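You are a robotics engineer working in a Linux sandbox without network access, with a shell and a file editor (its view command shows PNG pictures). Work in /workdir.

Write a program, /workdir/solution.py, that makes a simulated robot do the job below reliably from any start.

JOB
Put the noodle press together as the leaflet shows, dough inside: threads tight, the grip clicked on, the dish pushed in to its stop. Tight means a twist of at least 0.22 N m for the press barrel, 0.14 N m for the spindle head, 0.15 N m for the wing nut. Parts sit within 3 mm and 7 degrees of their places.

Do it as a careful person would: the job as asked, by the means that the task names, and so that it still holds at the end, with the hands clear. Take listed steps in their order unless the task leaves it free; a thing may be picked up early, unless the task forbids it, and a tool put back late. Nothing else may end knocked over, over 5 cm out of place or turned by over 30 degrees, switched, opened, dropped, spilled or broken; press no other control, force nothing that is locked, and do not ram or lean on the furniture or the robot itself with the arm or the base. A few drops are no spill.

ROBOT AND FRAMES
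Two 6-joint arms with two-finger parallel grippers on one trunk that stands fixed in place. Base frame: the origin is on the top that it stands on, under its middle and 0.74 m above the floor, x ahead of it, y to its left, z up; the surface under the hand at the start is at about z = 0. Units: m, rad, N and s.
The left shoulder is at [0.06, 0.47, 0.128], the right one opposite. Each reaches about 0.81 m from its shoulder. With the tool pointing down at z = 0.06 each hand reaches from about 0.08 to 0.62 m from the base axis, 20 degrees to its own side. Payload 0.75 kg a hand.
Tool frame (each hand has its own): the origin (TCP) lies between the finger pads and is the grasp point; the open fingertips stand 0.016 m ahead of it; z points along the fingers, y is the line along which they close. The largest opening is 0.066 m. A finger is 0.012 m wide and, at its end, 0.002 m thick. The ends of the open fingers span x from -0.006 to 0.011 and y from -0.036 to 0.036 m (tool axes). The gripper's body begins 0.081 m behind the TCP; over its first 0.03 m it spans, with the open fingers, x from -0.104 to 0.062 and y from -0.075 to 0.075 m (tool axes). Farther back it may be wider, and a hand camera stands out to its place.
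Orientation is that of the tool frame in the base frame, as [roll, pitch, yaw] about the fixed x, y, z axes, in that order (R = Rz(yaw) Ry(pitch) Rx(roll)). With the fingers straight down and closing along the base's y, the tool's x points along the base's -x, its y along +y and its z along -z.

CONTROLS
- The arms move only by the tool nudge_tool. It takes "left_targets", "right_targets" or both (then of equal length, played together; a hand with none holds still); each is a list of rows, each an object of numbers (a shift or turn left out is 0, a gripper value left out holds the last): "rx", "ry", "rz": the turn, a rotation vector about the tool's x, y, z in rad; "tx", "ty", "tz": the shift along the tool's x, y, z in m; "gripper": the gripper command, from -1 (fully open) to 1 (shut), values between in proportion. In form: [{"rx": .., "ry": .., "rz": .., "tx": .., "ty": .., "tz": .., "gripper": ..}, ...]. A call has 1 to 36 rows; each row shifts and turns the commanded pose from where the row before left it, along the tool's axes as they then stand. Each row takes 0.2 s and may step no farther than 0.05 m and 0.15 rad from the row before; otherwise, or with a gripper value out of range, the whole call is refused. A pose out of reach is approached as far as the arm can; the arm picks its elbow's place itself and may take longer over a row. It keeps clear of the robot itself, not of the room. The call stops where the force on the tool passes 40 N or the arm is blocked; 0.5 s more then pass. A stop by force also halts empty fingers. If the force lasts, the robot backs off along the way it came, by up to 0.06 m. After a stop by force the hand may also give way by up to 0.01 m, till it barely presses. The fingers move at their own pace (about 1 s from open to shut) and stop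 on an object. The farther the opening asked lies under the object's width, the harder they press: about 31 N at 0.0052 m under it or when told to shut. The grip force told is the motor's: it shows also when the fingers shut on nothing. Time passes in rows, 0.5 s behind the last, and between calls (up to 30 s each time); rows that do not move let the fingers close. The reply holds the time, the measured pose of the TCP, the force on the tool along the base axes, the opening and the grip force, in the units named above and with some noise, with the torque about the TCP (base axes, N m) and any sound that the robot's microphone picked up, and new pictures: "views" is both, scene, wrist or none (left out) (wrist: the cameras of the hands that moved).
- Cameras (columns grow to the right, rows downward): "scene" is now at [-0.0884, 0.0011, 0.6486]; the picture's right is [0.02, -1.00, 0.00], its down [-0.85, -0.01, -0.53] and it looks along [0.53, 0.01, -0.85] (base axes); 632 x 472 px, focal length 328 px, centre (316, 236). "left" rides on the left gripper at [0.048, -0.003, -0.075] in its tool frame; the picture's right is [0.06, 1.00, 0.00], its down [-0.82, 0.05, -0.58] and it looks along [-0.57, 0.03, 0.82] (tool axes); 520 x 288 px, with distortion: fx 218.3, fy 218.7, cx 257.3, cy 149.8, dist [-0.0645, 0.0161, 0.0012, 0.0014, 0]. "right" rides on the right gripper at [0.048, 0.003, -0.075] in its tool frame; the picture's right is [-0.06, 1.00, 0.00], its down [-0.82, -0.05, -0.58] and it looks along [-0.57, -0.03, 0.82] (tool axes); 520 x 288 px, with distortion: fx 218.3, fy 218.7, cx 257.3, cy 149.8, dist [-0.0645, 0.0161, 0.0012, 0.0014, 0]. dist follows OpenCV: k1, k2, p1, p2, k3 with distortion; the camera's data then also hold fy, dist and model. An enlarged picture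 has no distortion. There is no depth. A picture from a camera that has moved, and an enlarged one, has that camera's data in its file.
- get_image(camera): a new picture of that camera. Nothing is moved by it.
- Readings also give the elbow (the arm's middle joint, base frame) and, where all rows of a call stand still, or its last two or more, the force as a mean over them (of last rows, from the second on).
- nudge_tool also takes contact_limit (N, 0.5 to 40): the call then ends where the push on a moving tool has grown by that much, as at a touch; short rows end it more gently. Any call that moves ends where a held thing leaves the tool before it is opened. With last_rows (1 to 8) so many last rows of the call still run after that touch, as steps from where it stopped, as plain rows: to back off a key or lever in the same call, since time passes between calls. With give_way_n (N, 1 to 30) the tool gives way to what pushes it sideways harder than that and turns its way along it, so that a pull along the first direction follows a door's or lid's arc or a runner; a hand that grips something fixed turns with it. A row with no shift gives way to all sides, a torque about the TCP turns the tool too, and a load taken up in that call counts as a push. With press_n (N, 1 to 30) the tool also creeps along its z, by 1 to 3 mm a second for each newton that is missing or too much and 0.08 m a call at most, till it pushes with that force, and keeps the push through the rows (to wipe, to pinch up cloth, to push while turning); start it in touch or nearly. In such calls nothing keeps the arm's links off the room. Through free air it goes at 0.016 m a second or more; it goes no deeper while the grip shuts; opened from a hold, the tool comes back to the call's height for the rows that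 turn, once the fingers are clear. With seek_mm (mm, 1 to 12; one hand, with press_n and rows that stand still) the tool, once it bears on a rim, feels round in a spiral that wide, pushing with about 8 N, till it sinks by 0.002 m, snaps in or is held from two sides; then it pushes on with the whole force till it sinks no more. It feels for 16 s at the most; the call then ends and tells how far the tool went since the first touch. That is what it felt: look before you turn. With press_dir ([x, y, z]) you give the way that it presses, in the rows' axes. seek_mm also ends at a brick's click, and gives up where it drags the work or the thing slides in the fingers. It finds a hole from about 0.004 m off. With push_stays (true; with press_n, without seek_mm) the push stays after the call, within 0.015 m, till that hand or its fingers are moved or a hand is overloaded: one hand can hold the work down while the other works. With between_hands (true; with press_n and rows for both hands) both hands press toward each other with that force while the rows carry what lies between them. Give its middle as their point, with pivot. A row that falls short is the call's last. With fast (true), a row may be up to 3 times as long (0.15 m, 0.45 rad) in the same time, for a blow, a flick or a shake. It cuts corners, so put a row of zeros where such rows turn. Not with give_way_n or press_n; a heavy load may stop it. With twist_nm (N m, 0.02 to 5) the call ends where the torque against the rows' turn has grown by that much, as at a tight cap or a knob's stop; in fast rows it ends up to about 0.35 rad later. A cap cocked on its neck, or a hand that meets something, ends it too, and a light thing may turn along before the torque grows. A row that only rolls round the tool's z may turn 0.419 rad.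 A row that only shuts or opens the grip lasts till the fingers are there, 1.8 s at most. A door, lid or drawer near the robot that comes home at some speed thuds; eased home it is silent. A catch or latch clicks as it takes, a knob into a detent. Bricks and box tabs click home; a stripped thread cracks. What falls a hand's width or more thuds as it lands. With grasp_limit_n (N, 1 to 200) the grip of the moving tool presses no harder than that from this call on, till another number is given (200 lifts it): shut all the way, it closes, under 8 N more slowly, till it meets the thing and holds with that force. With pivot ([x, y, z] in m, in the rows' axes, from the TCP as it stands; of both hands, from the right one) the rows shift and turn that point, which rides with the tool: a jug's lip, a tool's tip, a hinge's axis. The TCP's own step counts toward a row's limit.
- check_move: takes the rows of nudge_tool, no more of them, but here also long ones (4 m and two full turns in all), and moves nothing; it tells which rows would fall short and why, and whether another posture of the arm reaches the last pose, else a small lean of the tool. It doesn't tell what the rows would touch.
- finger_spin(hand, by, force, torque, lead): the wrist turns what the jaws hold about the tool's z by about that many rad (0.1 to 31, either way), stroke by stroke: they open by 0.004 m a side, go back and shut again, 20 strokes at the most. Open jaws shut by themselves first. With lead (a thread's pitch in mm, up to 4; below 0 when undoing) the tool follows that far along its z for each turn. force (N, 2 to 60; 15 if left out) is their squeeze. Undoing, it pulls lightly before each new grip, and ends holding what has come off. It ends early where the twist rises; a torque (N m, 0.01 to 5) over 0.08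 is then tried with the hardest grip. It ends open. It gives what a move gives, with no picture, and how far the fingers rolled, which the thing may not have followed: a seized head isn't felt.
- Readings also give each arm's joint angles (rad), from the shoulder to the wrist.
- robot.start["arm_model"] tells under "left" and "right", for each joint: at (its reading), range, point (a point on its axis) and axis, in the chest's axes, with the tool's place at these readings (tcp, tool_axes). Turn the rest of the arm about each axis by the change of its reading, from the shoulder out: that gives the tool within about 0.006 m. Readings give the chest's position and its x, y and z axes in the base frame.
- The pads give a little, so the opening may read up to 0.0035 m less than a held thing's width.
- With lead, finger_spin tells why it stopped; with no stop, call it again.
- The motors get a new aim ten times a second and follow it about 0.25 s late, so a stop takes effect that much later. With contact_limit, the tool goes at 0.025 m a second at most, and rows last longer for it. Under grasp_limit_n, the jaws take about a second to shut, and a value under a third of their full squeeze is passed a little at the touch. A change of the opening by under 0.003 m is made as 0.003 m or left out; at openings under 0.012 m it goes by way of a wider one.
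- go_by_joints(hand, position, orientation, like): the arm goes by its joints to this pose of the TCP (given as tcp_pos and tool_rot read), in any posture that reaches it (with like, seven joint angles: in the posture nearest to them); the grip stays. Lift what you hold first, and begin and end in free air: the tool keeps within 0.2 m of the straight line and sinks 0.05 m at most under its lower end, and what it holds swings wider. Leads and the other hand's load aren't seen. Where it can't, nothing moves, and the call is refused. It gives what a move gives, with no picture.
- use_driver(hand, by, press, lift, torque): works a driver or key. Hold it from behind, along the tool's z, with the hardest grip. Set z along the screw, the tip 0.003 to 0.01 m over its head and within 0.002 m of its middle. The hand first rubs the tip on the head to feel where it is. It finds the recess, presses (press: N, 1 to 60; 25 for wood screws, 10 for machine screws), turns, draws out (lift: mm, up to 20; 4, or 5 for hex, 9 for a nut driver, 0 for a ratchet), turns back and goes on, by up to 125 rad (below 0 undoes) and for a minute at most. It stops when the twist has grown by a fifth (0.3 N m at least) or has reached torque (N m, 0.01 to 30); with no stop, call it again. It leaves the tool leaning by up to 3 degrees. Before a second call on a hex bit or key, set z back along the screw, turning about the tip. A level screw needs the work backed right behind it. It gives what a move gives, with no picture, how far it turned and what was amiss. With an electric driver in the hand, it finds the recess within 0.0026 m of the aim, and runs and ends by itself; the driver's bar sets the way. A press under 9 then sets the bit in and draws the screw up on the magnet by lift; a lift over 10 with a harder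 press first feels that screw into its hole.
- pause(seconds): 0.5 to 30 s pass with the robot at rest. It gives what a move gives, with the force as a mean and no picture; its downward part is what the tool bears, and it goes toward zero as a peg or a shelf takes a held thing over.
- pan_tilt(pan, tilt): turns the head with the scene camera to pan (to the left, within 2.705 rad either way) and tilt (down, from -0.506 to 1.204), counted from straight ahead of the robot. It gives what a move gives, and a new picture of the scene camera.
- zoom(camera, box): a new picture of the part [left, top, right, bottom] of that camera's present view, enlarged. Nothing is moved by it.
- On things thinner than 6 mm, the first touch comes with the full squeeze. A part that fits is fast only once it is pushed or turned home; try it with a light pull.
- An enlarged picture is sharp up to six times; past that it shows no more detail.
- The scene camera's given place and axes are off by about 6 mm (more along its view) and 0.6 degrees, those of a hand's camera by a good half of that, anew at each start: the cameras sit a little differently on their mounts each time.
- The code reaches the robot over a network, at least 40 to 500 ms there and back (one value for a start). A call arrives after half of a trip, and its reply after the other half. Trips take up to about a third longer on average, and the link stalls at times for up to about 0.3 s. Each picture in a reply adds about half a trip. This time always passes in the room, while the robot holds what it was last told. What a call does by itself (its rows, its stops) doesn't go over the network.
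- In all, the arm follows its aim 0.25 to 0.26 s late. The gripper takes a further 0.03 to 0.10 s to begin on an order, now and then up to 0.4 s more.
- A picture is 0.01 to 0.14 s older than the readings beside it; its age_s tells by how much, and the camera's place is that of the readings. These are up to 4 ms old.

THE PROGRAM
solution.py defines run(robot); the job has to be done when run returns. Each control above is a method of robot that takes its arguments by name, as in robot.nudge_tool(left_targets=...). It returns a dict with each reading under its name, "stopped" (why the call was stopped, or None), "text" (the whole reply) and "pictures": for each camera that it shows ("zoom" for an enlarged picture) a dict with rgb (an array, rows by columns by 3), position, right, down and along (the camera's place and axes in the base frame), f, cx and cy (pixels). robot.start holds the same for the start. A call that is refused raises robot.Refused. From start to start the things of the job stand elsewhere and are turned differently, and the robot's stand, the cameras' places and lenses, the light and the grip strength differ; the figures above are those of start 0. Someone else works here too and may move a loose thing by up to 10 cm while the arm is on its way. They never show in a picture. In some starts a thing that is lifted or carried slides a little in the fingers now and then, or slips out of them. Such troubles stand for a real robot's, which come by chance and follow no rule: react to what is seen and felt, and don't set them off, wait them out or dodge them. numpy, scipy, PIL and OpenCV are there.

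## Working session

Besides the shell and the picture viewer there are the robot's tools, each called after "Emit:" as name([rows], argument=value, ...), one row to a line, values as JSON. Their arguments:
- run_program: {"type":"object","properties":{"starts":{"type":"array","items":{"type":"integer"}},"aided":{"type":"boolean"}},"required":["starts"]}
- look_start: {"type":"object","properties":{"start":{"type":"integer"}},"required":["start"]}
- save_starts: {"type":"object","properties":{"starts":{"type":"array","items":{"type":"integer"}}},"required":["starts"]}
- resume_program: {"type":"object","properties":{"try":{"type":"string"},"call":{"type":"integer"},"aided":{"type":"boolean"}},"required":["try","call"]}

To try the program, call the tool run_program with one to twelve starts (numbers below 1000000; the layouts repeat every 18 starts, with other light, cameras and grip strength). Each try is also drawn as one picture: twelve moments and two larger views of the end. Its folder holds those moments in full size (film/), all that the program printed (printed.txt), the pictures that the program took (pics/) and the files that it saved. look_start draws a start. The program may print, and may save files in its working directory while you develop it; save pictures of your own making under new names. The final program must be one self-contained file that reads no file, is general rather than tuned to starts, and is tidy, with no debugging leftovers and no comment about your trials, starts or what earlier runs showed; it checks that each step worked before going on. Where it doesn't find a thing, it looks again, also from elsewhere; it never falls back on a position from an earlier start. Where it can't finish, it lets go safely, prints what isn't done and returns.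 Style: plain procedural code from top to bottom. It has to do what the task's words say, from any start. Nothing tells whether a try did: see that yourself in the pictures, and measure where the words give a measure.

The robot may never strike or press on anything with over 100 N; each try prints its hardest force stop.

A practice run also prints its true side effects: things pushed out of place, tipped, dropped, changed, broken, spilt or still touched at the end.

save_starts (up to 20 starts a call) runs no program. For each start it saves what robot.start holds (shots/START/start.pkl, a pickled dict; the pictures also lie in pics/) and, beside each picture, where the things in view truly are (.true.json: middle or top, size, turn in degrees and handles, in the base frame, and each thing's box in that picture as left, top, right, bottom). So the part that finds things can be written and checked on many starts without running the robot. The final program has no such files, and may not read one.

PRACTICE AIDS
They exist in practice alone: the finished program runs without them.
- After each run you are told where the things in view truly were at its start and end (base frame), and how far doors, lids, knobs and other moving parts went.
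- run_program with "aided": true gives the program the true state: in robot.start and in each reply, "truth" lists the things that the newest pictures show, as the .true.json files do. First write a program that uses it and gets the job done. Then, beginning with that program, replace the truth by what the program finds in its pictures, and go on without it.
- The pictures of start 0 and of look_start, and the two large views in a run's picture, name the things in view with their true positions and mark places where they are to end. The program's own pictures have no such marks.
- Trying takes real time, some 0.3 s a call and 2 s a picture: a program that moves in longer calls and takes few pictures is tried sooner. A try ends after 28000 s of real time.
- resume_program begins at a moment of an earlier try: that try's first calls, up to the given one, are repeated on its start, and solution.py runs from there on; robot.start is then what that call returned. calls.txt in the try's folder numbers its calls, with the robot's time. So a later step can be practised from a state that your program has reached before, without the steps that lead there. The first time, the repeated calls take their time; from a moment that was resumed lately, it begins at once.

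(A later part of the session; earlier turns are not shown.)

View /tmp/a.png

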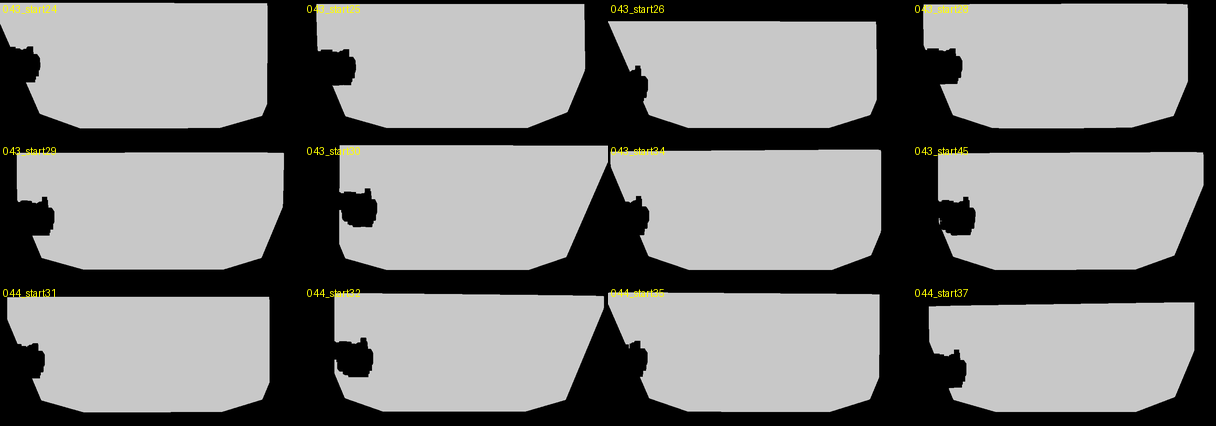

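```bash
cd /workdir; ls; wc -l src/*; ls runs | tail -15
```

```text
data
dev
old
pics
runs
shots
solution.py
src
start0
    85 src/a_head.py
   116 src/b_shape.py
    43 src/c_arm.py
   186 src/d_fit.py
   252 src/e_belief.py
   207 src/f_find.py
   239 src/g_move.py
   362 src/h_hold.py
   629 src/i_steps.py
   164 src/j_run.py
  2283 total
043_start30
043_start34
043_start45
044_start31
044_start32
044_start35
044_start37
044_start38
044_start39
044_start41
044_start42
044_start46
044_start51
044_start52
044_start54
```

```bash
cd /workdir; cat src/a_head.py src/b_shape.py src/f_find.py
```

```text
"""Assembles the noodle press with two arms, guided by 3D models fitted to the pictures."""
import functools

import cv2
import numpy as np
from scipy.spatial import ConvexHull
from scipy.spatial.transform import Rotation

cv2.setNumThreads(1)
MM = 0.001
DEG = np.pi / 180
UP = np.array([0.0, 0.0, 1.0])
RANDOM = np.random.default_rng(0)


# ---------------------------------------------------------------- poses

def turn(vector):
    return cv2.Rodrigues(np.asarray(vector, float))[0]


def turn_of(matrix):
    return Rotation.from_matrix(matrix[:3, :3]).as_rotvec()


def pose(matrix=np.eye(3), place=(0, 0, 0)):
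    out = np.zeros((4, 4))
    out[:3, :3], out[:3, 3], out[3, 3] = matrix[:3, :3], place, 1
    return out


def shift(x=0.0, y=0.0, z=0.0):
    return pose(place=(x, y, z))


def about_x(angle):
    return pose(turn([angle, 0, 0]))


def about_y(angle):
    return pose(turn([0, angle, 0]))


def about_z(angle):
    return pose(turn([0, 0, angle]))


def nudged(twist):
    """The pose for a small shift and turn, given as six numbers."""
    return pose(turn(twist[3:]), twist[:3])


def inverse(frame):
    return pose(frame[:3, :3].T, -frame[:3, :3].T @ frame[:3, 3])


def carry(frame, points):
    return np.asarray(points, float) @ frame[:3, :3].T + frame[:3, 3]


def unit(vector):
    return vector / (np.linalg.norm(vector, axis=-1, keepdims=True) + 1e-12)


def angle_between(a, b):
    return float(np.arccos(np.clip(unit(a) @ unit(b), -1, 1)))


def aligning(a, b):
    """The smallest turn that takes direction a to direction b."""
    return pose(turn(unit(np.cross(a, b)) * angle_between(a, b)))


def yaw_of(frame):
    return float(np.arctan2(frame[1, 0], frame[0, 0]))


def wrap(angle, period=2 * np.pi):
    return (angle + period / 2) % period - period / 2


def gap(a, b):
    """Distance and angle between two poses."""
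    return float(np.linalg.norm(a[:3, 3] - b[:3, 3])), float(np.linalg.norm(turn_of(inverse(a) @ b)))


# ---------------------------------------------------------------- shapes, in mm

def circle(radius, z, x=0.0, y=0.0):
    angles = np.linspace(0, 2 * np.pi, 40 if radius > 14 else 20, endpoint=False)
    radius = radius * (1.002 if radius > 14 else 1.008)
    return np.c_[x + radius * np.cos(angles), y + radius * np.sin(angles), np.full(len(angles), z)]


def lathe(*profile, x=0.0):
    return np.vstack([circle(radius, z, x) for radius, z in profile])


def box(x0, x1, y0, y1, z0, z1):
    return np.array([(x, y, z) for x in (x0, x1) for y in (y0, y1) for z in (z0, z1)], float)


def rounded(corners, z):
    """Outline round four corners (x, y, radius), counterclockwise from the +x +y one."""
    return np.array([(x + r * np.cos(a), y + r * np.sin(a), z) for k, (x, y, r) in enumerate(corners)
                     for a in (k + np.linspace(0, 1, 6)) * np.pi / 2])


def oblong(half_x, half_y, radius, z):
    x, y = half_x - radius, half_y - radius
    return rounded([(x, y, radius), (-x, y, radius), (-x, -y, radius), (x, -y, radius)], z)


def square(half, z):
    return np.array([(half, half, z), (-half, half, z), (-half, -half, z), (half, -half, z)])


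def model(solids, marks=()):
    """Edges and convex hulls of (material, points) solids; marks are (outline, facing) on flat faces."""
    edges, hulls = [], []
    for index, (material, points) in enumerate(solids):
        points = points * MM
        hull = ConvexHull(points)
        normals = hull.equations[:, :3]
        for face, neighbours in enumerate(hull.neighbors):
            for corner, other in enumerate(neighbours):
                bend = normals[face] @ normals[other]
                if other > face and bend < 0.9999:
                    a, b = np.delete(hull.simplices[face], corner)
                    edges.append([*points[a], *points[b], *normals[face], *normals[other], bend < 0.6, index])
        middle = (points.min(0) + points.max(0)) / 2
        hulls.append({"planes": np.unique(hull.equations.round(6), axis=0), "middle": middle, "points": points,
                      "radius": np.linalg.norm(points - middle, axis=1).max(), "material": material})
    for points, facing in marks:
        for a, b in zip(points * MM, np.roll(points, 1, 0) * MM):
            edges.append([*a, *b, 0, 0, facing, 0, 0, facing, True, -1])
    points = np.vstack([hull["points"] for hull in hulls])
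    middle = (points.min(0) + points.max(0)) / 2
    return {"edges": np.array(edges), "hulls": hulls, "points": points, "middle": middle,
            "radius": np.linalg.norm(points - middle, axis=1).max()}


def finger_section(x0, x1, y0, y1, z, side):
    return np.array([(x, side * y, z) for x in (x0, x1) for y in (y0, y1)])


def finger(side):
    """A finger with its pad at y = 0; only the outline of its tip is used for fitting."""
    tip, neck = finger_section(-2.2, 7.5, 0.1, 1.3, 16, side), finger_section(-10.7, 14.2, 2.1, 14.2, -15, side)
    root = finger_section(-24, 25, 4, 28, -50, side)
    shape = model([("black", np.vstack([tip, neck])), ("black", np.vstack([neck, root]))])
    shape["edges"] = shape["edges"][shape["edges"][:, [2, 5]].max(1) > 0]
    return shape


CRANK_PLAN = [(60, 1.2, 8), (-6, 5.8, 5.8), (-6, -5.8, 5.8), (60, -1.2, 8)]
WING = [(6.9, 1.9), (13.2, 4.2), (19.9, 14.1), (18.9, 21), (11, 20.9), (5.3, 11.9)]
SHAPES = {
    "stand": model([("teal", box(-55.8, 100.4, -65.6, 65.6, 0, 8.5)), ("teal", box(-32, 32, -49.9, 49.9, 35.7, 44.7)),
                    ("teal", box(-32, 32, 40.2, 49.9, 8.5, 35.7)), ("teal", box(-32, 32, -49.9, -40.2, 8.5, 35.7)),
                    ("teal", box(-45.4, -39.4, -39.7, 39.7, 8.5, 18.1)), ("grey", lathe((24.5, 44.7), (24.5, 56)))],
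                   [(circle(20.1, 56), 1)]),
    "beige": model([("beige", np.vstack([oblong(115, 140, 6, z) for z in (0, 8)]))]),
    "blue": model([("blue", np.vstack([oblong(115, 140, 6, z) for z in (0, 8)])),
                   ("wood", box(-87.5, -52.5, 45.9, 54, 8, 16)), ("wood", box(-87.5, -52.5, 80.9, 88.8, 8, 16))]),
    "leaflet": model([("grey", np.array([(x + back, y, z) for x, z in ((0, 4), (150, 264)) for y in (-210, 210)
                                         for back in (0, 1)]))]),
    "dish": model([("grey", np.vstack([oblong(60.9, 29.5, 7.7, 0), oblong(65.2, 34.2, 12, 5.7),
                                       oblong(68.2, 37.2, 15, 20)]))], [(oblong(65.4, 34.4, 12.2, 20), 1)]),
    "head": model([("brass", lathe((28.9, 6.1), (28.9, 22.4), (26.2, 24.3))), ("red", lathe((20.5, 0), (20.5, 5.2))),
                   ("brass", lathe((11, 24.3), (11, 29.5))), ("grey", lathe((5.7, 29.5), (5.7, 51.2))),
                   ("grey", lathe((11, 51.2), (11, 54.4))), ("grey", lathe((5, 54.4), (5, 66.5))),
                   ("grey", lathe((2.95, 66.5), (2.95, 80.6), (2, 82)))], [(circle(26.3, 6.1), -1)]),
    "dough": model([("grey", lathe((18.7, 0), (20.3, 2.1), (20.3, 35.9), (18.7, 38)))]),
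    "barrel": model([("grey", lathe((28.9, 0), (28.9, 21.4))), ("grey", lathe((25.1, 21.4), (25.1, 74), (24.7, 75)))],
                    [(circle(21.5, 75), 1), (circle(26.4, 0), -1)]),
    "die": model([("brass", lathe((24.1, 3.7), (24.1, 10))), ("brass", lathe((19, 0), (19, 3.7)))]),
    "crank": model([("teal", np.vstack([rounded(CRANK_PLAN, z) for z in (0, 14.6)])),
                    ("grey", lathe((3.8, 14.6), (3.8, 32.5), (2.8, 34), x=57.2))],
                   [(square(4.4, 14.6), 1), (square(4.4, 0), -1)]),
    "grip": model([("wood", lathe((10.5, 0), (10.5, 21))),
                   ("wood", lathe((10.5, 21), (11.9, 26.1), (10.9, 31.1), (6.5, 34)))], [(circle(5.3, 0), -1)]),
    "nut": model([("brass", lathe((8.4, 0), (8.4, 13)))]
                 + [("brass", np.array([(side * x, y, z) for x, z in WING for y in (-1.6, 1.6)])) for side in (1, -1)],
                 [(circle(3.2, 13), 1), (circle(4.2, 0), -1)]),
}
SQUARE = model([("grey", box(-4, 4, -4, 4, 54.4, 66.6))])
FINGERS = {side: finger(side) for side in (1, -1)}
HAND_SOLIDS = [box(-22, 22, -77, 77, -100, -75), box(20, 64, -13, 13, -95, -68), box(-42, 15, -21, 21, -135, -100),
               box(-42, 28, -35, 35, -225, -135),
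               np.array([(x, y, z) for x, z in ((-110, -96), (-120, -119), (-77, -139), (-42, -135), (-42, -105))
                         for y in (-23, 23)])]
HAND_SHAPE = model([("black", solid) for solid in HAND_SOLIDS])
FOREARM_SHAPE = model([("black", box(-28, 28, -28, 28, 0, 300))])


@functools.cache
def squashed_dough(width):
    """The dough as fingers at this opening (mm) flatten it along its y."""
    return model([("grey", SHAPES["dough"]["points"] / MM * [1, np.clip((width + 0.6) / 40.6, 0.7, 1), 1])])



# ---------------------------------------------------------------- finding things

# Colours as log(red / green) and log(blue / green), taken relative to the table top's.
COLOURS = {"table": (0.01, 0.01), "grey": (0.17, 0.04), "beige": (0.27, -0.21), "wood": (0.39, -0.28),
           "brass": (0.41, -0.62), "teal": (-0.47, 0.28), "blue": (-0.29, 0.45), "red": (0.85, -0.1)}
MATERIALS = [*COLOURS, "black", "odd"]
CELL = 2 * MM
GRID = np.dstack([*np.meshgrid(np.arange(0.02, 0.73, CELL), np.arange(-0.76, 0.76, CELL), indexing="ij")])
# For each thing: its main colour, its width in the map (mm) and the ways that it can rest.
LYING = about_x(np.pi / 2)
LOOKS = {
    "leaflet": ("grey", 150, [np.eye(4)]),
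    "beige": ("beige", 240, [np.eye(4)]),
    "blue": ("blue", 240, [np.eye(4)]),
    "stand": ("teal", 140, [np.eye(4)]),
    "dish": ("grey", 76, [np.eye(4)]),
    "head": ("brass", 56, [np.eye(4), LYING, about_x(113 * DEG)]),
    "barrel": ("grey", 62, [np.eye(4), about_x(94 * DEG), about_x(np.pi)]),
    "dough": ("grey", 44, [np.eye(4), about_x(16 * DEG), LYING]),
    "die": ("brass", 46, [np.eye(4), about_x(14 * DEG)]),
    "crank": ("teal", 44, [about_x(angle * DEG) for angle in (0, 28, -28, 90, -90)]
              + [about_y(-18 * DEG) @ about_x(np.pi)]),
    "grip": ("wood", 26, [np.eye(4), about_x(87 * DEG), about_x(112 * DEG), about_x(65 * DEG), about_x(np.pi)]),
    "nut": ("brass", 24, [np.eye(4)] + [LYING @ about_z(angle * DEG) for angle in (0, 19, -19)]),
}
ROUND = ("head", "barrel", "dough", "die", "grip")
FLAT = ("leaflet", "beige", "blue", "stand")


def logs_of(view):
    logs = np.log(cv2.GaussianBlur(view["rgb"].astype(np.float32), (0, 0), 0.8) + 4)
    return np.dstack([logs[..., 0] - logs[..., 1], logs[..., 2] - logs[..., 1], logs[..., 1]])


def palette_of(views):
    """The materials' colours and brightness in this light; the table is the greenest third of the pictures."""
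    logs = np.vstack([logs_of(view)[::3, ::3].reshape(-1, 3) for view in views])
    green = -logs[:, :2].max(1)
    table = np.median(logs[green > np.percentile(green, 65)], 0)
    palette = np.c_[list(COLOURS.values()), np.zeros(len(COLOURS))] + table
    nearest = np.linalg.norm(logs[:, None, :2] - palette[:, :2], axis=2).argmin(1)
    for board in map(MATERIALS.index, ("beige", "blue")):
        if (nearest == board).sum() > 200:
            palette[board] = np.median(logs[nearest == board], 0)
    return palette.astype(np.float32)


def materials_in(view):
    """For each pixel, the index of the material whose colour it has."""
    if "materials" not in view:
        logs, palette = logs_of(view), lenses[view["camera"]]["palette"]
        distances = np.array([np.hypot(logs[..., 0] - red, logs[..., 1] - blue) for red, blue, _ in palette])
        found, off = distances.argmin(0).astype(np.uint8), distances.min(0)
        light = logs[..., 2] - palette[found, 2]
        table, grey, beige, blue = (found == MATERIALS.index(name) for name in ("table", "grey", "beige", "blue"))
        odd = table & (off > 0.08) | blue & (off > 0.12) | beige & ((off > 0.07) | (np.abs(light) > 0.25))
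        found[odd] = MATERIALS.index("odd")
        found[(table | grey) & (light < -0.85)] = MATERIALS.index("black")
        view["materials"] = found
    return view["materials"]


def silhouette(view, bodies, without=()):
    """Where the bodies lie in the picture, less their pieces of the given materials."""
    mask = np.zeros(view["size"][::-1], np.uint8)
    for body in bodies:
        for hull in body["model"]["hulls"]:
            if hull["material"] not in without:
                corners = project(view, carry(body["pose"], hull["points"])).clip(-5000, 5000)
                cv2.fillConvexPoly(mask, cv2.convexHull(corners.round().astype(np.int32)), 1)
    return mask


def likeness(view, name):
    """1 where the picture has the thing's colour and 0.5 on other foreground, unless a known thing is there."""
    view["pose"] = camera_of(view["camera"])[0]
    worth = [1 if material == LOOKS[name][0] else 0 if material in ("table", "beige", "blue", "black") or name in FLAT
             else 0.5 for material in MATERIALS]
    known = silhouette(view, [body_of(other) for other in things if other != name], ("beige", "blue"))
    return np.float32(worth)[materials_in(view)] * (cv2.dilate(known, np.ones((7, 7))) == 0)


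def from_above(views, masks, height):
    """The pictures' masks drawn into one map of the plane at this height."""
    points = np.dstack([GRID, np.full(GRID.shape[:2], height)])
    return np.max([cv2.remap(mask.astype(np.float32), project(view, points).astype(np.float32), None, cv2.INTER_LINEAR)
                   for view, mask in zip(views, masks)], 0)


def likely_spots(views, name):
    """The places on the table that look most like the thing, best first."""
    height = 0 if name in FLAT else 15 * MM
    mask = from_above(views, [likeness(view, name) for view in views], height) * link["table"]
    if name == "leaflet":
        strips = cv2.blur(mask, (210, 12), borderType=cv2.BORDER_CONSTANT)
        row = np.argmax(strips.max(1) > 0.5)
        return [np.r_[GRID[row, np.argmax(strips[min(row + 6, len(mask) - 1)])] + [SHAPES[name]["middle"][0], 0], 0]]
    size, spots = round(LOOKS[name][1] * MM / CELL), []
    density = cv2.blur(cv2.blur(mask, (size, size)), (size // 2, size // 2))
    while len(spots) < 4 and density.max() > 0.1:
        row, column = np.unravel_index(density.argmax(), density.shape)
        spots.append(np.r_[GRID[row, column], height])
        cv2.circle(density, (int(column), int(row)), size, 0, -1)
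    return spots


def floor_under(points):
    """The height of the table, a board, its bars or the stand's plate under each point."""
    heights = np.zeros(len(points))
    for name, count in (("beige", 1), ("blue", 3), ("stand", 1)):
        if name in things and not carrier_of(name):
            local = carry(inverse(pose_of(name)), points)[:, :2]
            for hull in SHAPES[name]["hulls"][:count]:
                low, high = hull["points"].min(0), hull["points"].max(0)
                heights = np.maximum(heights, ((local > low[:2]) & (local < high[:2])).all(1) * high[2])
    return heights


def resting(name, frame):
    """The pose lowered or raised till the thing rests on what lies under it."""
    if name in FLAT:
        return shift(*frame[:2, 3]) @ about_z(yaw_of(frame))
    points = carry(frame, SHAPES[name]["points"])
    return shift(z=(floor_under(points) - points[:, 2]).max()) @ frame


def colour_match(view, body):
    """How well the thing's colour fills the body's silhouette and ends at its outline."""
    like, inside = likeness(view, body["name"]), silhouette(view, [body])
    around = cv2.dilate(inside, np.ones((25, 25))) > inside
    return like[inside > 0].sum() / max(inside.sum(), 1) - like[around].sum() / max(around.sum(), 1)


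def rest_spread(name, frame):
    """How closely a resting pose is known (mm, degrees): loosely where the thing may lean on an edge."""
    if name in FLAT:
        return [6, 6, 0.3], [0.15, 0.15, 6]
    points = carry(frame, SHAPES[name]["points"])
    points = np.vstack([points.mean(0) + (points - points.mean(0)) * share for share in (0.4, 0.7, 1.1)])
    return ([4, 4, 3], [7, 7, 8]) if np.ptp(floor_under(points)) > MM else ([4, 4, 0.7], [1.5, 1.5, 8])


def best_rest(view, name, place):
    """The resting pose near the place that suits the picture best, and its merit."""
    shape, others = SHAPES[name], [body for body in occluders(view) if body["name"] not in (name, "beige", "blue")]
    core = np.average([hull["middle"] for hull in shape["hulls"]], 0, [hull["radius"] ** 3 for hull in shape["hulls"]])
    wander = np.diag(spread([np.clip(shape["radius"] / MM / 5, 5, 14)] * 2 + [0.1], [0.1, 0.1, 3]) ** 2)
    found = []
    for rest in LOOKS[name][2]:
        tried, odds = [], -0.2 * (rest[2, 2] < -0.9 or name == "dough" and rest[2, 2] < 0.5)
        headings = np.arange(0, 180 if name in ("beige", "dish") else 360, 6 if name in FLAT else 10)
        if name == "leaflet":
            headings = np.arange(-21, 22, 3)
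        if name in ROUND and abs(rest[2, 2]) > 0.99:
            headings = [0]
        for heading in headings:
            frame = resting(name, shift(*place) @ about_z(heading * DEG) @ rest @ shift(*-core))
            if name != "leaflet":
                now = carry(frame, core)
                frame = resting(name, shift(*on_plane(view, project(view, place), now[2]) - now) @ frame)
            body = {"name": name, "model": shape, "pose": frame}
            score, twist = guesses(view, [body], wander, count=560)[0]
            tried.append((score, odds, displaced([body], twist)[0]))
        found += sorted(tried, key=lambda item: -item[0])[:4]
    results = []
    for _, odds, body in found:
        body.update(pose=resting(name, body["pose"]), slopes=0)
        prior = expectation(view, [body])[1] + np.diag(spread(*rest_spread(name, body["pose"])) ** 2)
        body = displaced([body], fit(view, [body], prior, np.zeros(6), others, (10, 8, 5, 3))[0])[0]
        results.append((agreement(view, body, others)[0] + 0.5 * colour_match(view, body) + odds, body["pose"]))
    return max(results, key=lambda result: result[0])


def find(views, name):
    """Searches the views for the thing, enlarges the likely spots and takes the best fit into the belief."""
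    things.pop(name, None)
    results = []
    for place in likely_spots(views, name):
        reach = SHAPES[name]["radius"] + 20 * MM
        view = snapshot(views[0]["camera"], place + reach * np.vstack([np.eye(3), -np.eye(3)]))
        results.append((*best_rest(view, name, place), view))
        if results[-1][0] > 0.92:
            break
    merit, frame, view = max(results, key=lambda result: result[0], default=(0, None, None))
    if merit < 0.8:
        return False
    believe(name, resting(name, frame) if name in FLAT else frame, None, *rest_spread(name, frame))
    return name == "leaflet" or name in observe(view, [body_of(name)])


def survey():
    """Pictures of the two halves of the table; the first ones also tell where the table and the napkin are."""
    views = [snapshot("scene", [[0.1, -0.02 * side, 0], [0.7, -0.02 * side, 0], [0.3, 0.62 * side, 0]])
             for side in (1, -1)]
    if "table" not in link:
        lenses["scene"]["palette"] = palette_of(views)
        top, red = [np.uint8(from_above(views, [materials_in(view) == MATERIALS.index(material) for view in views],
                                        15 * MM) > 0.5) for material in ("table", "red")]
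        top = cv2.fillConvexPoly(0 * top, cv2.convexHull(cv2.findNonZero(cv2.erode(top, np.ones((9, 9))))), 1)
        _, patches, sizes, _ = cv2.connectedComponentsWithStats(cv2.dilate(red, np.ones((13, 13))))
        cloth = (patches > 0) & (sizes[patches, cv2.CC_STAT_AREA] > 2000)
        link["table"] = top * ~cloth * (np.linalg.norm(GRID, axis=2) > 0.08)
        folds = GRID[::4, ::4][cv2.erode(np.uint8(cloth), np.ones((17, 17)))[::4, ::4] > 0]
        link["cloth"] = np.c_[folds, np.full(len(folds), 0.025)]
    return views
```

```bash
cd /workdir; cat src/g_move.py src/c_arm.py
```

```text
# ---------------------------------------------------------------- moving the arms

OPEN = 65.9 * MM
PLAY = np.array([4.5, 28, 8.2, 3.5, 2, 4.5]) / 1000
SAFE_RANGE = np.array([[-2.9, 2.9], [-1.6, 1.15], [0.56, 2.85], [-2.9, 2.9], [0.25, 2.12], [-2.98, 2.98]])


def slack_of(joints):
    """How far the joints are from their safe limits, and the wrist from the waist's axis, in rad."""
    if joints is None:
        return -1.0
    outward = UPPER_ARM * np.sin(joints[1] + CRANKED) + FOREARM * np.sin(joints[1] + joints[2])
    return min((joints - SAFE_RANGE[:, 0]).min(), (SAFE_RANGE[:, 1] - joints).min(), 6 * (outward - 0.1))


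def joints_for(hand, tool):
    """The joint readings at which the tool truly has this pose, or None."""
    own = errors[SLOTS[hand]]
    joints = backward(hand, shift(*-own[6:9]) @ tool @ inverse(nudged(own[9:15])))
    return None if joints is None else joints - own[:6]


def play_of(hand):
    """How far each joint may trail its aim; the shoulder's friction grows with the reach."""
    wrist = links_of(hand, arms[hand]["joints"])[4][:3, 3]
    return PLAY * [1, np.linalg.norm((wrist - shoulder(hand))[:2]), 1, 1, 1, 1]


def row_of(change):
    return dict(zip(("tx", "ty", "tz", "rx", "ry", "rz"), map(float, np.r_[change[:3, 3], turn_of(change)])))


def leg(hand, start, end, pace=1.0):
    """Postures on the way from start to end, near enough to each other for one row each."""
    tools = [forward(hand, joints) for joints in np.linspace(start, end, 7)]
    far, angle = 6 * np.max([gap(a, b) for a, b in zip(tools, tools[1:])], 0)
    count = int(max(far / 0.038, angle / 0.125, np.abs(end - start).max() / 0.15) / pace) + 1
    return list(np.linspace(start, end, count + 1)[1:])


def drive(hand, postures, pace=1.0, touching=False):
    """Runs the joints through the postures, with the aim leading each joint by its play."""
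    arm, play = arms[hand], play_of(hand)
    start = now = arm["joints"]
    lead, aims = (arm["aim"] - now).clip(-play, play), [arm["aim"]]
    for posture in postures:
        lead = np.where(np.abs(posture - now) > 0.0008, 0.9 * play * np.sign(posture - now), lead)
        if np.abs(now + lead - aims[-1]).max() > 0.002:
            aims += leg(hand, aims[-1], now + lead)
        aims += leg(hand, aims[-1], posture + lead, pace)
        now = posture
    aims[-1:] = [aims[-1] + (aims[-2] - aims[-1]) * share for share in (0.45, 0.15, 0)]
    tools = [forward(hand, aim) for aim in aims]
    rows = [row_of(inverse(a) @ b) for a, b in zip(tools, tools[1:])]
    for first in range(0, len(rows), 36):
        reply = call("nudge_tool", **{hand + "_targets": rows[first:first + 36]})
        if reply["stopped"] or "out of reach" in reply["text"]:
            arm["aim"] = arm["joints"]
            if "left the tool" in str(reply["stopped"]):
                arm["held"] = np.inf
            raise Setback(reply["stopped"] or f"the {hand} arm fell short")
    arm["aim"] = aims[-1]
    if not touching:
        lag, moved = aims[-1] - arm["joints"], (arm["joints"] - start) * np.sign(lead) > 0.002
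        lag = np.where(moved, (lag + play * np.sign(lead)) / 2, lag)
        arm["aim"] = arm["joints"] + lag.clip(-1.2 * play, 1.2 * play)


def line_between(start, goal):
    """Poses along the straight way to the goal."""
    far, angle = gap(start, goal)
    count = int(max(far / 0.01, angle / 0.08)) + 1
    return [pose(start[:3, :3] @ turn(turn_of(inverse(start) @ goal) * k / count),
                 start[:3, 3] + (goal - start)[:3, 3] * k / count) for k in range(1, count + 1)]


def glide(hand, goal, pace=1.0, touching=False):
    """Moves the tool along a straight line."""
    postures = [joints_for(hand, tool) for tool in line_between(pose_of(hand), goal)]
    if min(map(slack_of, postures)) < -0.2:
        raise Setback(f"the {hand} arm does not reach")
    if carry(goal, np.vstack(HAND_SOLIDS) * MM)[:, 2].min() < 0:
        raise Setback(f"the {hand} hand would meet the table")
    drive(hand, postures, pace, touching)


def settle(hand, goal, within=0.8 * MM, tries=4):
    """Moves the tool to the goal and corrects what the soft joints leave over."""
    for _ in range(tries):
        off = np.linalg.norm((pose_of(hand) - goal)[:3, 3] * [1, 1, 0.6])
        if off < within and gap(pose_of(hand), goal)[1] < 20 * within:
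            break
        glide(hand, goal)


def press_down(hand, force, seconds):
    """Creeps down, or back up, till the tool presses with this force."""
    way = [float(value) for value in -pose_of(hand)[2, :3]]
    reply = call("nudge_tool", **{hand + "_targets": [{}] * (5 * seconds)}, press_n=force, press_dir=way)
    arms[hand]["aim"] = arms[hand]["joints"]
    return reply


def set_jaws(hand, width, force=200):
    order = float(np.clip(1 - 2 * width / OPEN, -1, 1))
    return call("nudge_tool", **{hand + "_targets": [{"gripper": order}]}, grasp_limit_n=force)


# ---------------------------------------------------------------- keeping clear

def surface(shape, spacing):
    """Points spread over the faces of a model."""
    points = []
    for hull in shape["hulls"]:
        for a, b, c in hull["points"][ConvexHull(hull["points"]).simplices]:
            shares = np.linspace(0, 1, int(np.linalg.norm([a - b, b - c, c - a], axis=1).max() / spacing * 2) + 2)
            points += [a + (b - a) * u + np.outer(shares[shares <= 1.001 - u], c - a) for u in shares]
    points = np.vstack(points)
    return points[np.unique(np.round(points / spacing), axis=0, return_index=True)[1]]


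SURFACES = {name: surface(shape, np.clip(shape["radius"] / 14, 3 * MM, 12 * MM)) for name, shape in SHAPES.items()}
ARM_BASES = [lathe((100, 0), (100, 150), (40, 250)) + shoulder(hand) * [1, 1, 0] / MM for hand in SIDE]
TRUNK_SOLIDS = [lathe((48, 0), (48, 60)), lathe((30, 60), (30, 500)), *ARM_BASES]
TRUNK = surface(model([("black", solid) for solid in TRUNK_SOLIDS]), 15 * MM)


def obstacles(without=()):
    """Points on everything that stands on the table."""
    clouds = [carry(pose_of(name), SURFACES[name]) for name in things if name not in without and not carrier_of(name)]
    return np.vstack([TRUNK, link.get("cloth", TRUNK[:0]), *clouds])


def bulk_of(solids):
    """Corners and face planes of convex solids given in mm."""
    planes = [np.unique(ConvexHull(points * MM).equations.round(5), axis=0) for points in solids]
    corners, most = np.vstack(solids) * MM, max(map(len, planes))
    return {"corners": corners, "low": corners.min(0) - 0.03, "high": corners.max(0) + 0.03,
            "planes": np.float32([np.resize(rows, (most, 4)) for rows in planes]).transpose(1, 0, 2).copy()}


def hand_solids(width):
    sections = [(-3, 8, 0, 2, 16), (-12, 15, 0, 15, -15), (-26, 27, 0, 29, -48), (-26, 27, 0, 29, -76)]
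    fingers = [np.vstack([finger_section(*a, side), finger_section(*b, side)]) + [0, side * width / MM / 2, 0]
               for a, b in zip(sections, sections[1:]) for side in (1, -1)]
    return HAND_SOLIDS + fingers


@functools.cache
def hand_bulk(width):
    return bulk_of(hand_solids(width))


def present_bulk(hand):
    """The hand as it is, with a box round what it holds."""
    solids = hand_solids(arms[hand]["width"])
    for name in things:
        if carrier_of(name) == hand:
            limits = np.c_[SHAPES[name]["points"].min(0), SHAPES[name]["points"].max(0)]
            solids.append(carry(inverse(pose_of(hand)) @ pose_of(name), box(*limits.ravel())) / MM)
    return bulk_of(solids)


def room(tool, bulk, cloud):
    """The distance from the bulk at this pose to the nearest of the points, up to 30 mm."""
    local = np.float32(inverse(tool)[:3, :3] @ cloud.T + inverse(tool)[:3, 3:])
    local = local[:, ((local > bulk["low"][:, None]) & (local < bulk["high"][:, None])).all(0)]
    sides = bulk["planes"] @ np.vstack([local, np.ones_like(local[:1])])
    return float(sides.max(0).min(initial=0.03))


def arm_room(hand, joints, bulk, cloud):
    """The distance from the hand and forearm to the table and the points."""
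    own = errors[SLOTS[hand]]
    links = [shift(*own[6:9]) @ frame for frame in links_of(hand, joints + own[:6])]
    local = carry(inverse(links[3]), cloud[cloud[:, 2] > 0.05])
    local[:, 2] = np.maximum(np.abs(local[:, 2] - SIDE[hand] * FOREARM / 2) - FOREARM / 2, 0)
    return min(room(links[6], bulk, cloud), carry(links[6], bulk["corners"])[:, 2].min(),
               np.linalg.norm(local, axis=1).min() - 0.04)


def travel(hand, goal):
    """Takes the tool through free air to the goal, by a way round where the straight one is blocked."""
    for other in SIDE:
        if other != hand:
            park(other)
    move_freely(hand, goal)


def free_way(start, end, clear):
    """Postures from start to end with clear legs between them, grown at random from both ends; or None."""
    if clear(start, end):
        return [start, end]
    trees = [[start]], [[end]]
    for attempt in range(500):
        own, other = trees[attempt % 2], trees[1 - attempt % 2]
        way = own[RANDOM.integers(min(len(own), 1 + attempt // 30))]
        step = way[-1] + RANDOM.uniform(0.1, 0.5) * RANDOM.standard_normal(6) * [0.4, 0.7, 0.7, 0.5, 0.7, 0.7]
        if clear(way[-1], step):
            own.append(way + [step])
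            for partner in sorted(other, key=lambda branch: np.linalg.norm(branch[-1] - step))[:2]:
                if clear(step, partner[-1]):
                    return (own[-1] + partner[::-1])[::-1 if attempt % 2 else 1]
    return None


def move_freely(hand, goal):
    """Moves to the goal with as wide a berth round all things as can be had."""
    start, end = arms[hand]["joints"], joints_for(hand, goal)
    if slack_of(end) < -0.1:
        raise Setback(f"the {hand} arm does not reach")
    bulk, cloud = present_bulk(hand), obstacles()
    ends = [(joints, arm_room(hand, joints, bulk, cloud) - 2 * MM) for joints in (start, end)]
    least = min(slack_of(start), slack_of(end), 0) - 0.01
    if ends[1][1] < -4 * MM:
        raise Setback(f"there is no room for the {hand} hand")

    def blocked(joints):
        needed = min(margin, *(free + 0.04 * np.linalg.norm(joints - near) for near, free in ends))
        return slack_of(joints) < least or arm_room(hand, joints, bulk, cloud) < needed

    def clear(a, b):
        shares = RANDOM.permutation(np.linspace(0, 1, int(np.abs(b - a).max() / 0.03) + 2))
        return not any(blocked(a + (b - a) * share) for share in (1, *shares))

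    for margin in (25 * MM, 14 * MM, 7 * MM):
        way = free_way(start, end, clear)
        if way:
            drive(hand, way[1:])
            return
    raise Setback(f"no free way for the {hand} arm")


def park(hand):
    goal = pose(DOWN, [0.25, 0.5 * SIDE[hand], 0.28])
    if gap(pose_of(hand), goal)[0] > 0.03:
        move_freely(hand, goal)

# ---------------------------------------------------------------- the arms' geometry

SIDE = {"left": 1, "right": -1}
DOWN = about_y(np.pi)
UPPER_ARM, CRANKED, FOREARM, HAND = 0.3059, 0.1974, 0.3, 0.2


def shoulder(hand):
    return np.array([0.06, 0.47 * SIDE[hand], 0.128])


def links_of(hand, joints):
    """The frames of the six joints, each turning about its z, and of the tool."""
    way, flat = -SIDE[hand], about_x(-np.pi / 2)
    waist = shift(*shoulder(hand)) @ about_z(way * joints[0])
    upper = waist @ about_y(joints[1] + CRANKED)
    elbow = upper @ shift(z=UPPER_ARM) @ about_y(joints[2] - CRANKED)
    forearm = elbow @ shift(z=FOREARM) @ about_z(way * joints[3])
    wrist = forearm @ about_y(joints[4])
    spin = wrist @ about_z(way * joints[5])
    flip = DOWN if way < 0 else np.eye(4)
    return [waist @ flip, upper @ flat, elbow @ flat, forearm @ flip, wrist @ flat, spin @ flip, spin @ shift(z=HAND)]


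def forward(hand, joints):
    return links_of(hand, joints)[-1]


def backward(hand, tool):
    """Joint angles for a tool pose, with the wrist bent down; None where it is too far."""
    way = -SIDE[hand]
    x, y, z = tool[:3, 3] - HAND * tool[:3, 2] - shoulder(hand)
    span = np.sqrt(x * x + y * y + z * z)
    if not 0.05 < span < UPPER_ARM + FOREARM:
        return None
    inner = np.arccos((UPPER_ARM ** 2 + span ** 2 - FOREARM ** 2) / (2 * UPPER_ARM * span))
    elbow = np.arccos((span ** 2 - UPPER_ARM ** 2 - FOREARM ** 2) / (2 * UPPER_ARM * FOREARM))
    heading, lean = np.arctan2(y, x), np.arctan2(np.hypot(x, y), z) - inner
    m = (about_z(heading) @ about_y(lean + elbow))[:3, :3].T @ tool[:3, :3]
    return np.array([way * heading, lean - CRANKED, elbow + CRANKED, way * np.arctan2(m[1, 2], m[0, 2]),
                     np.arccos(np.clip(m[2, 2], -1, 1)), way * np.arctan2(m[2, 1], -m[2, 0])])
```

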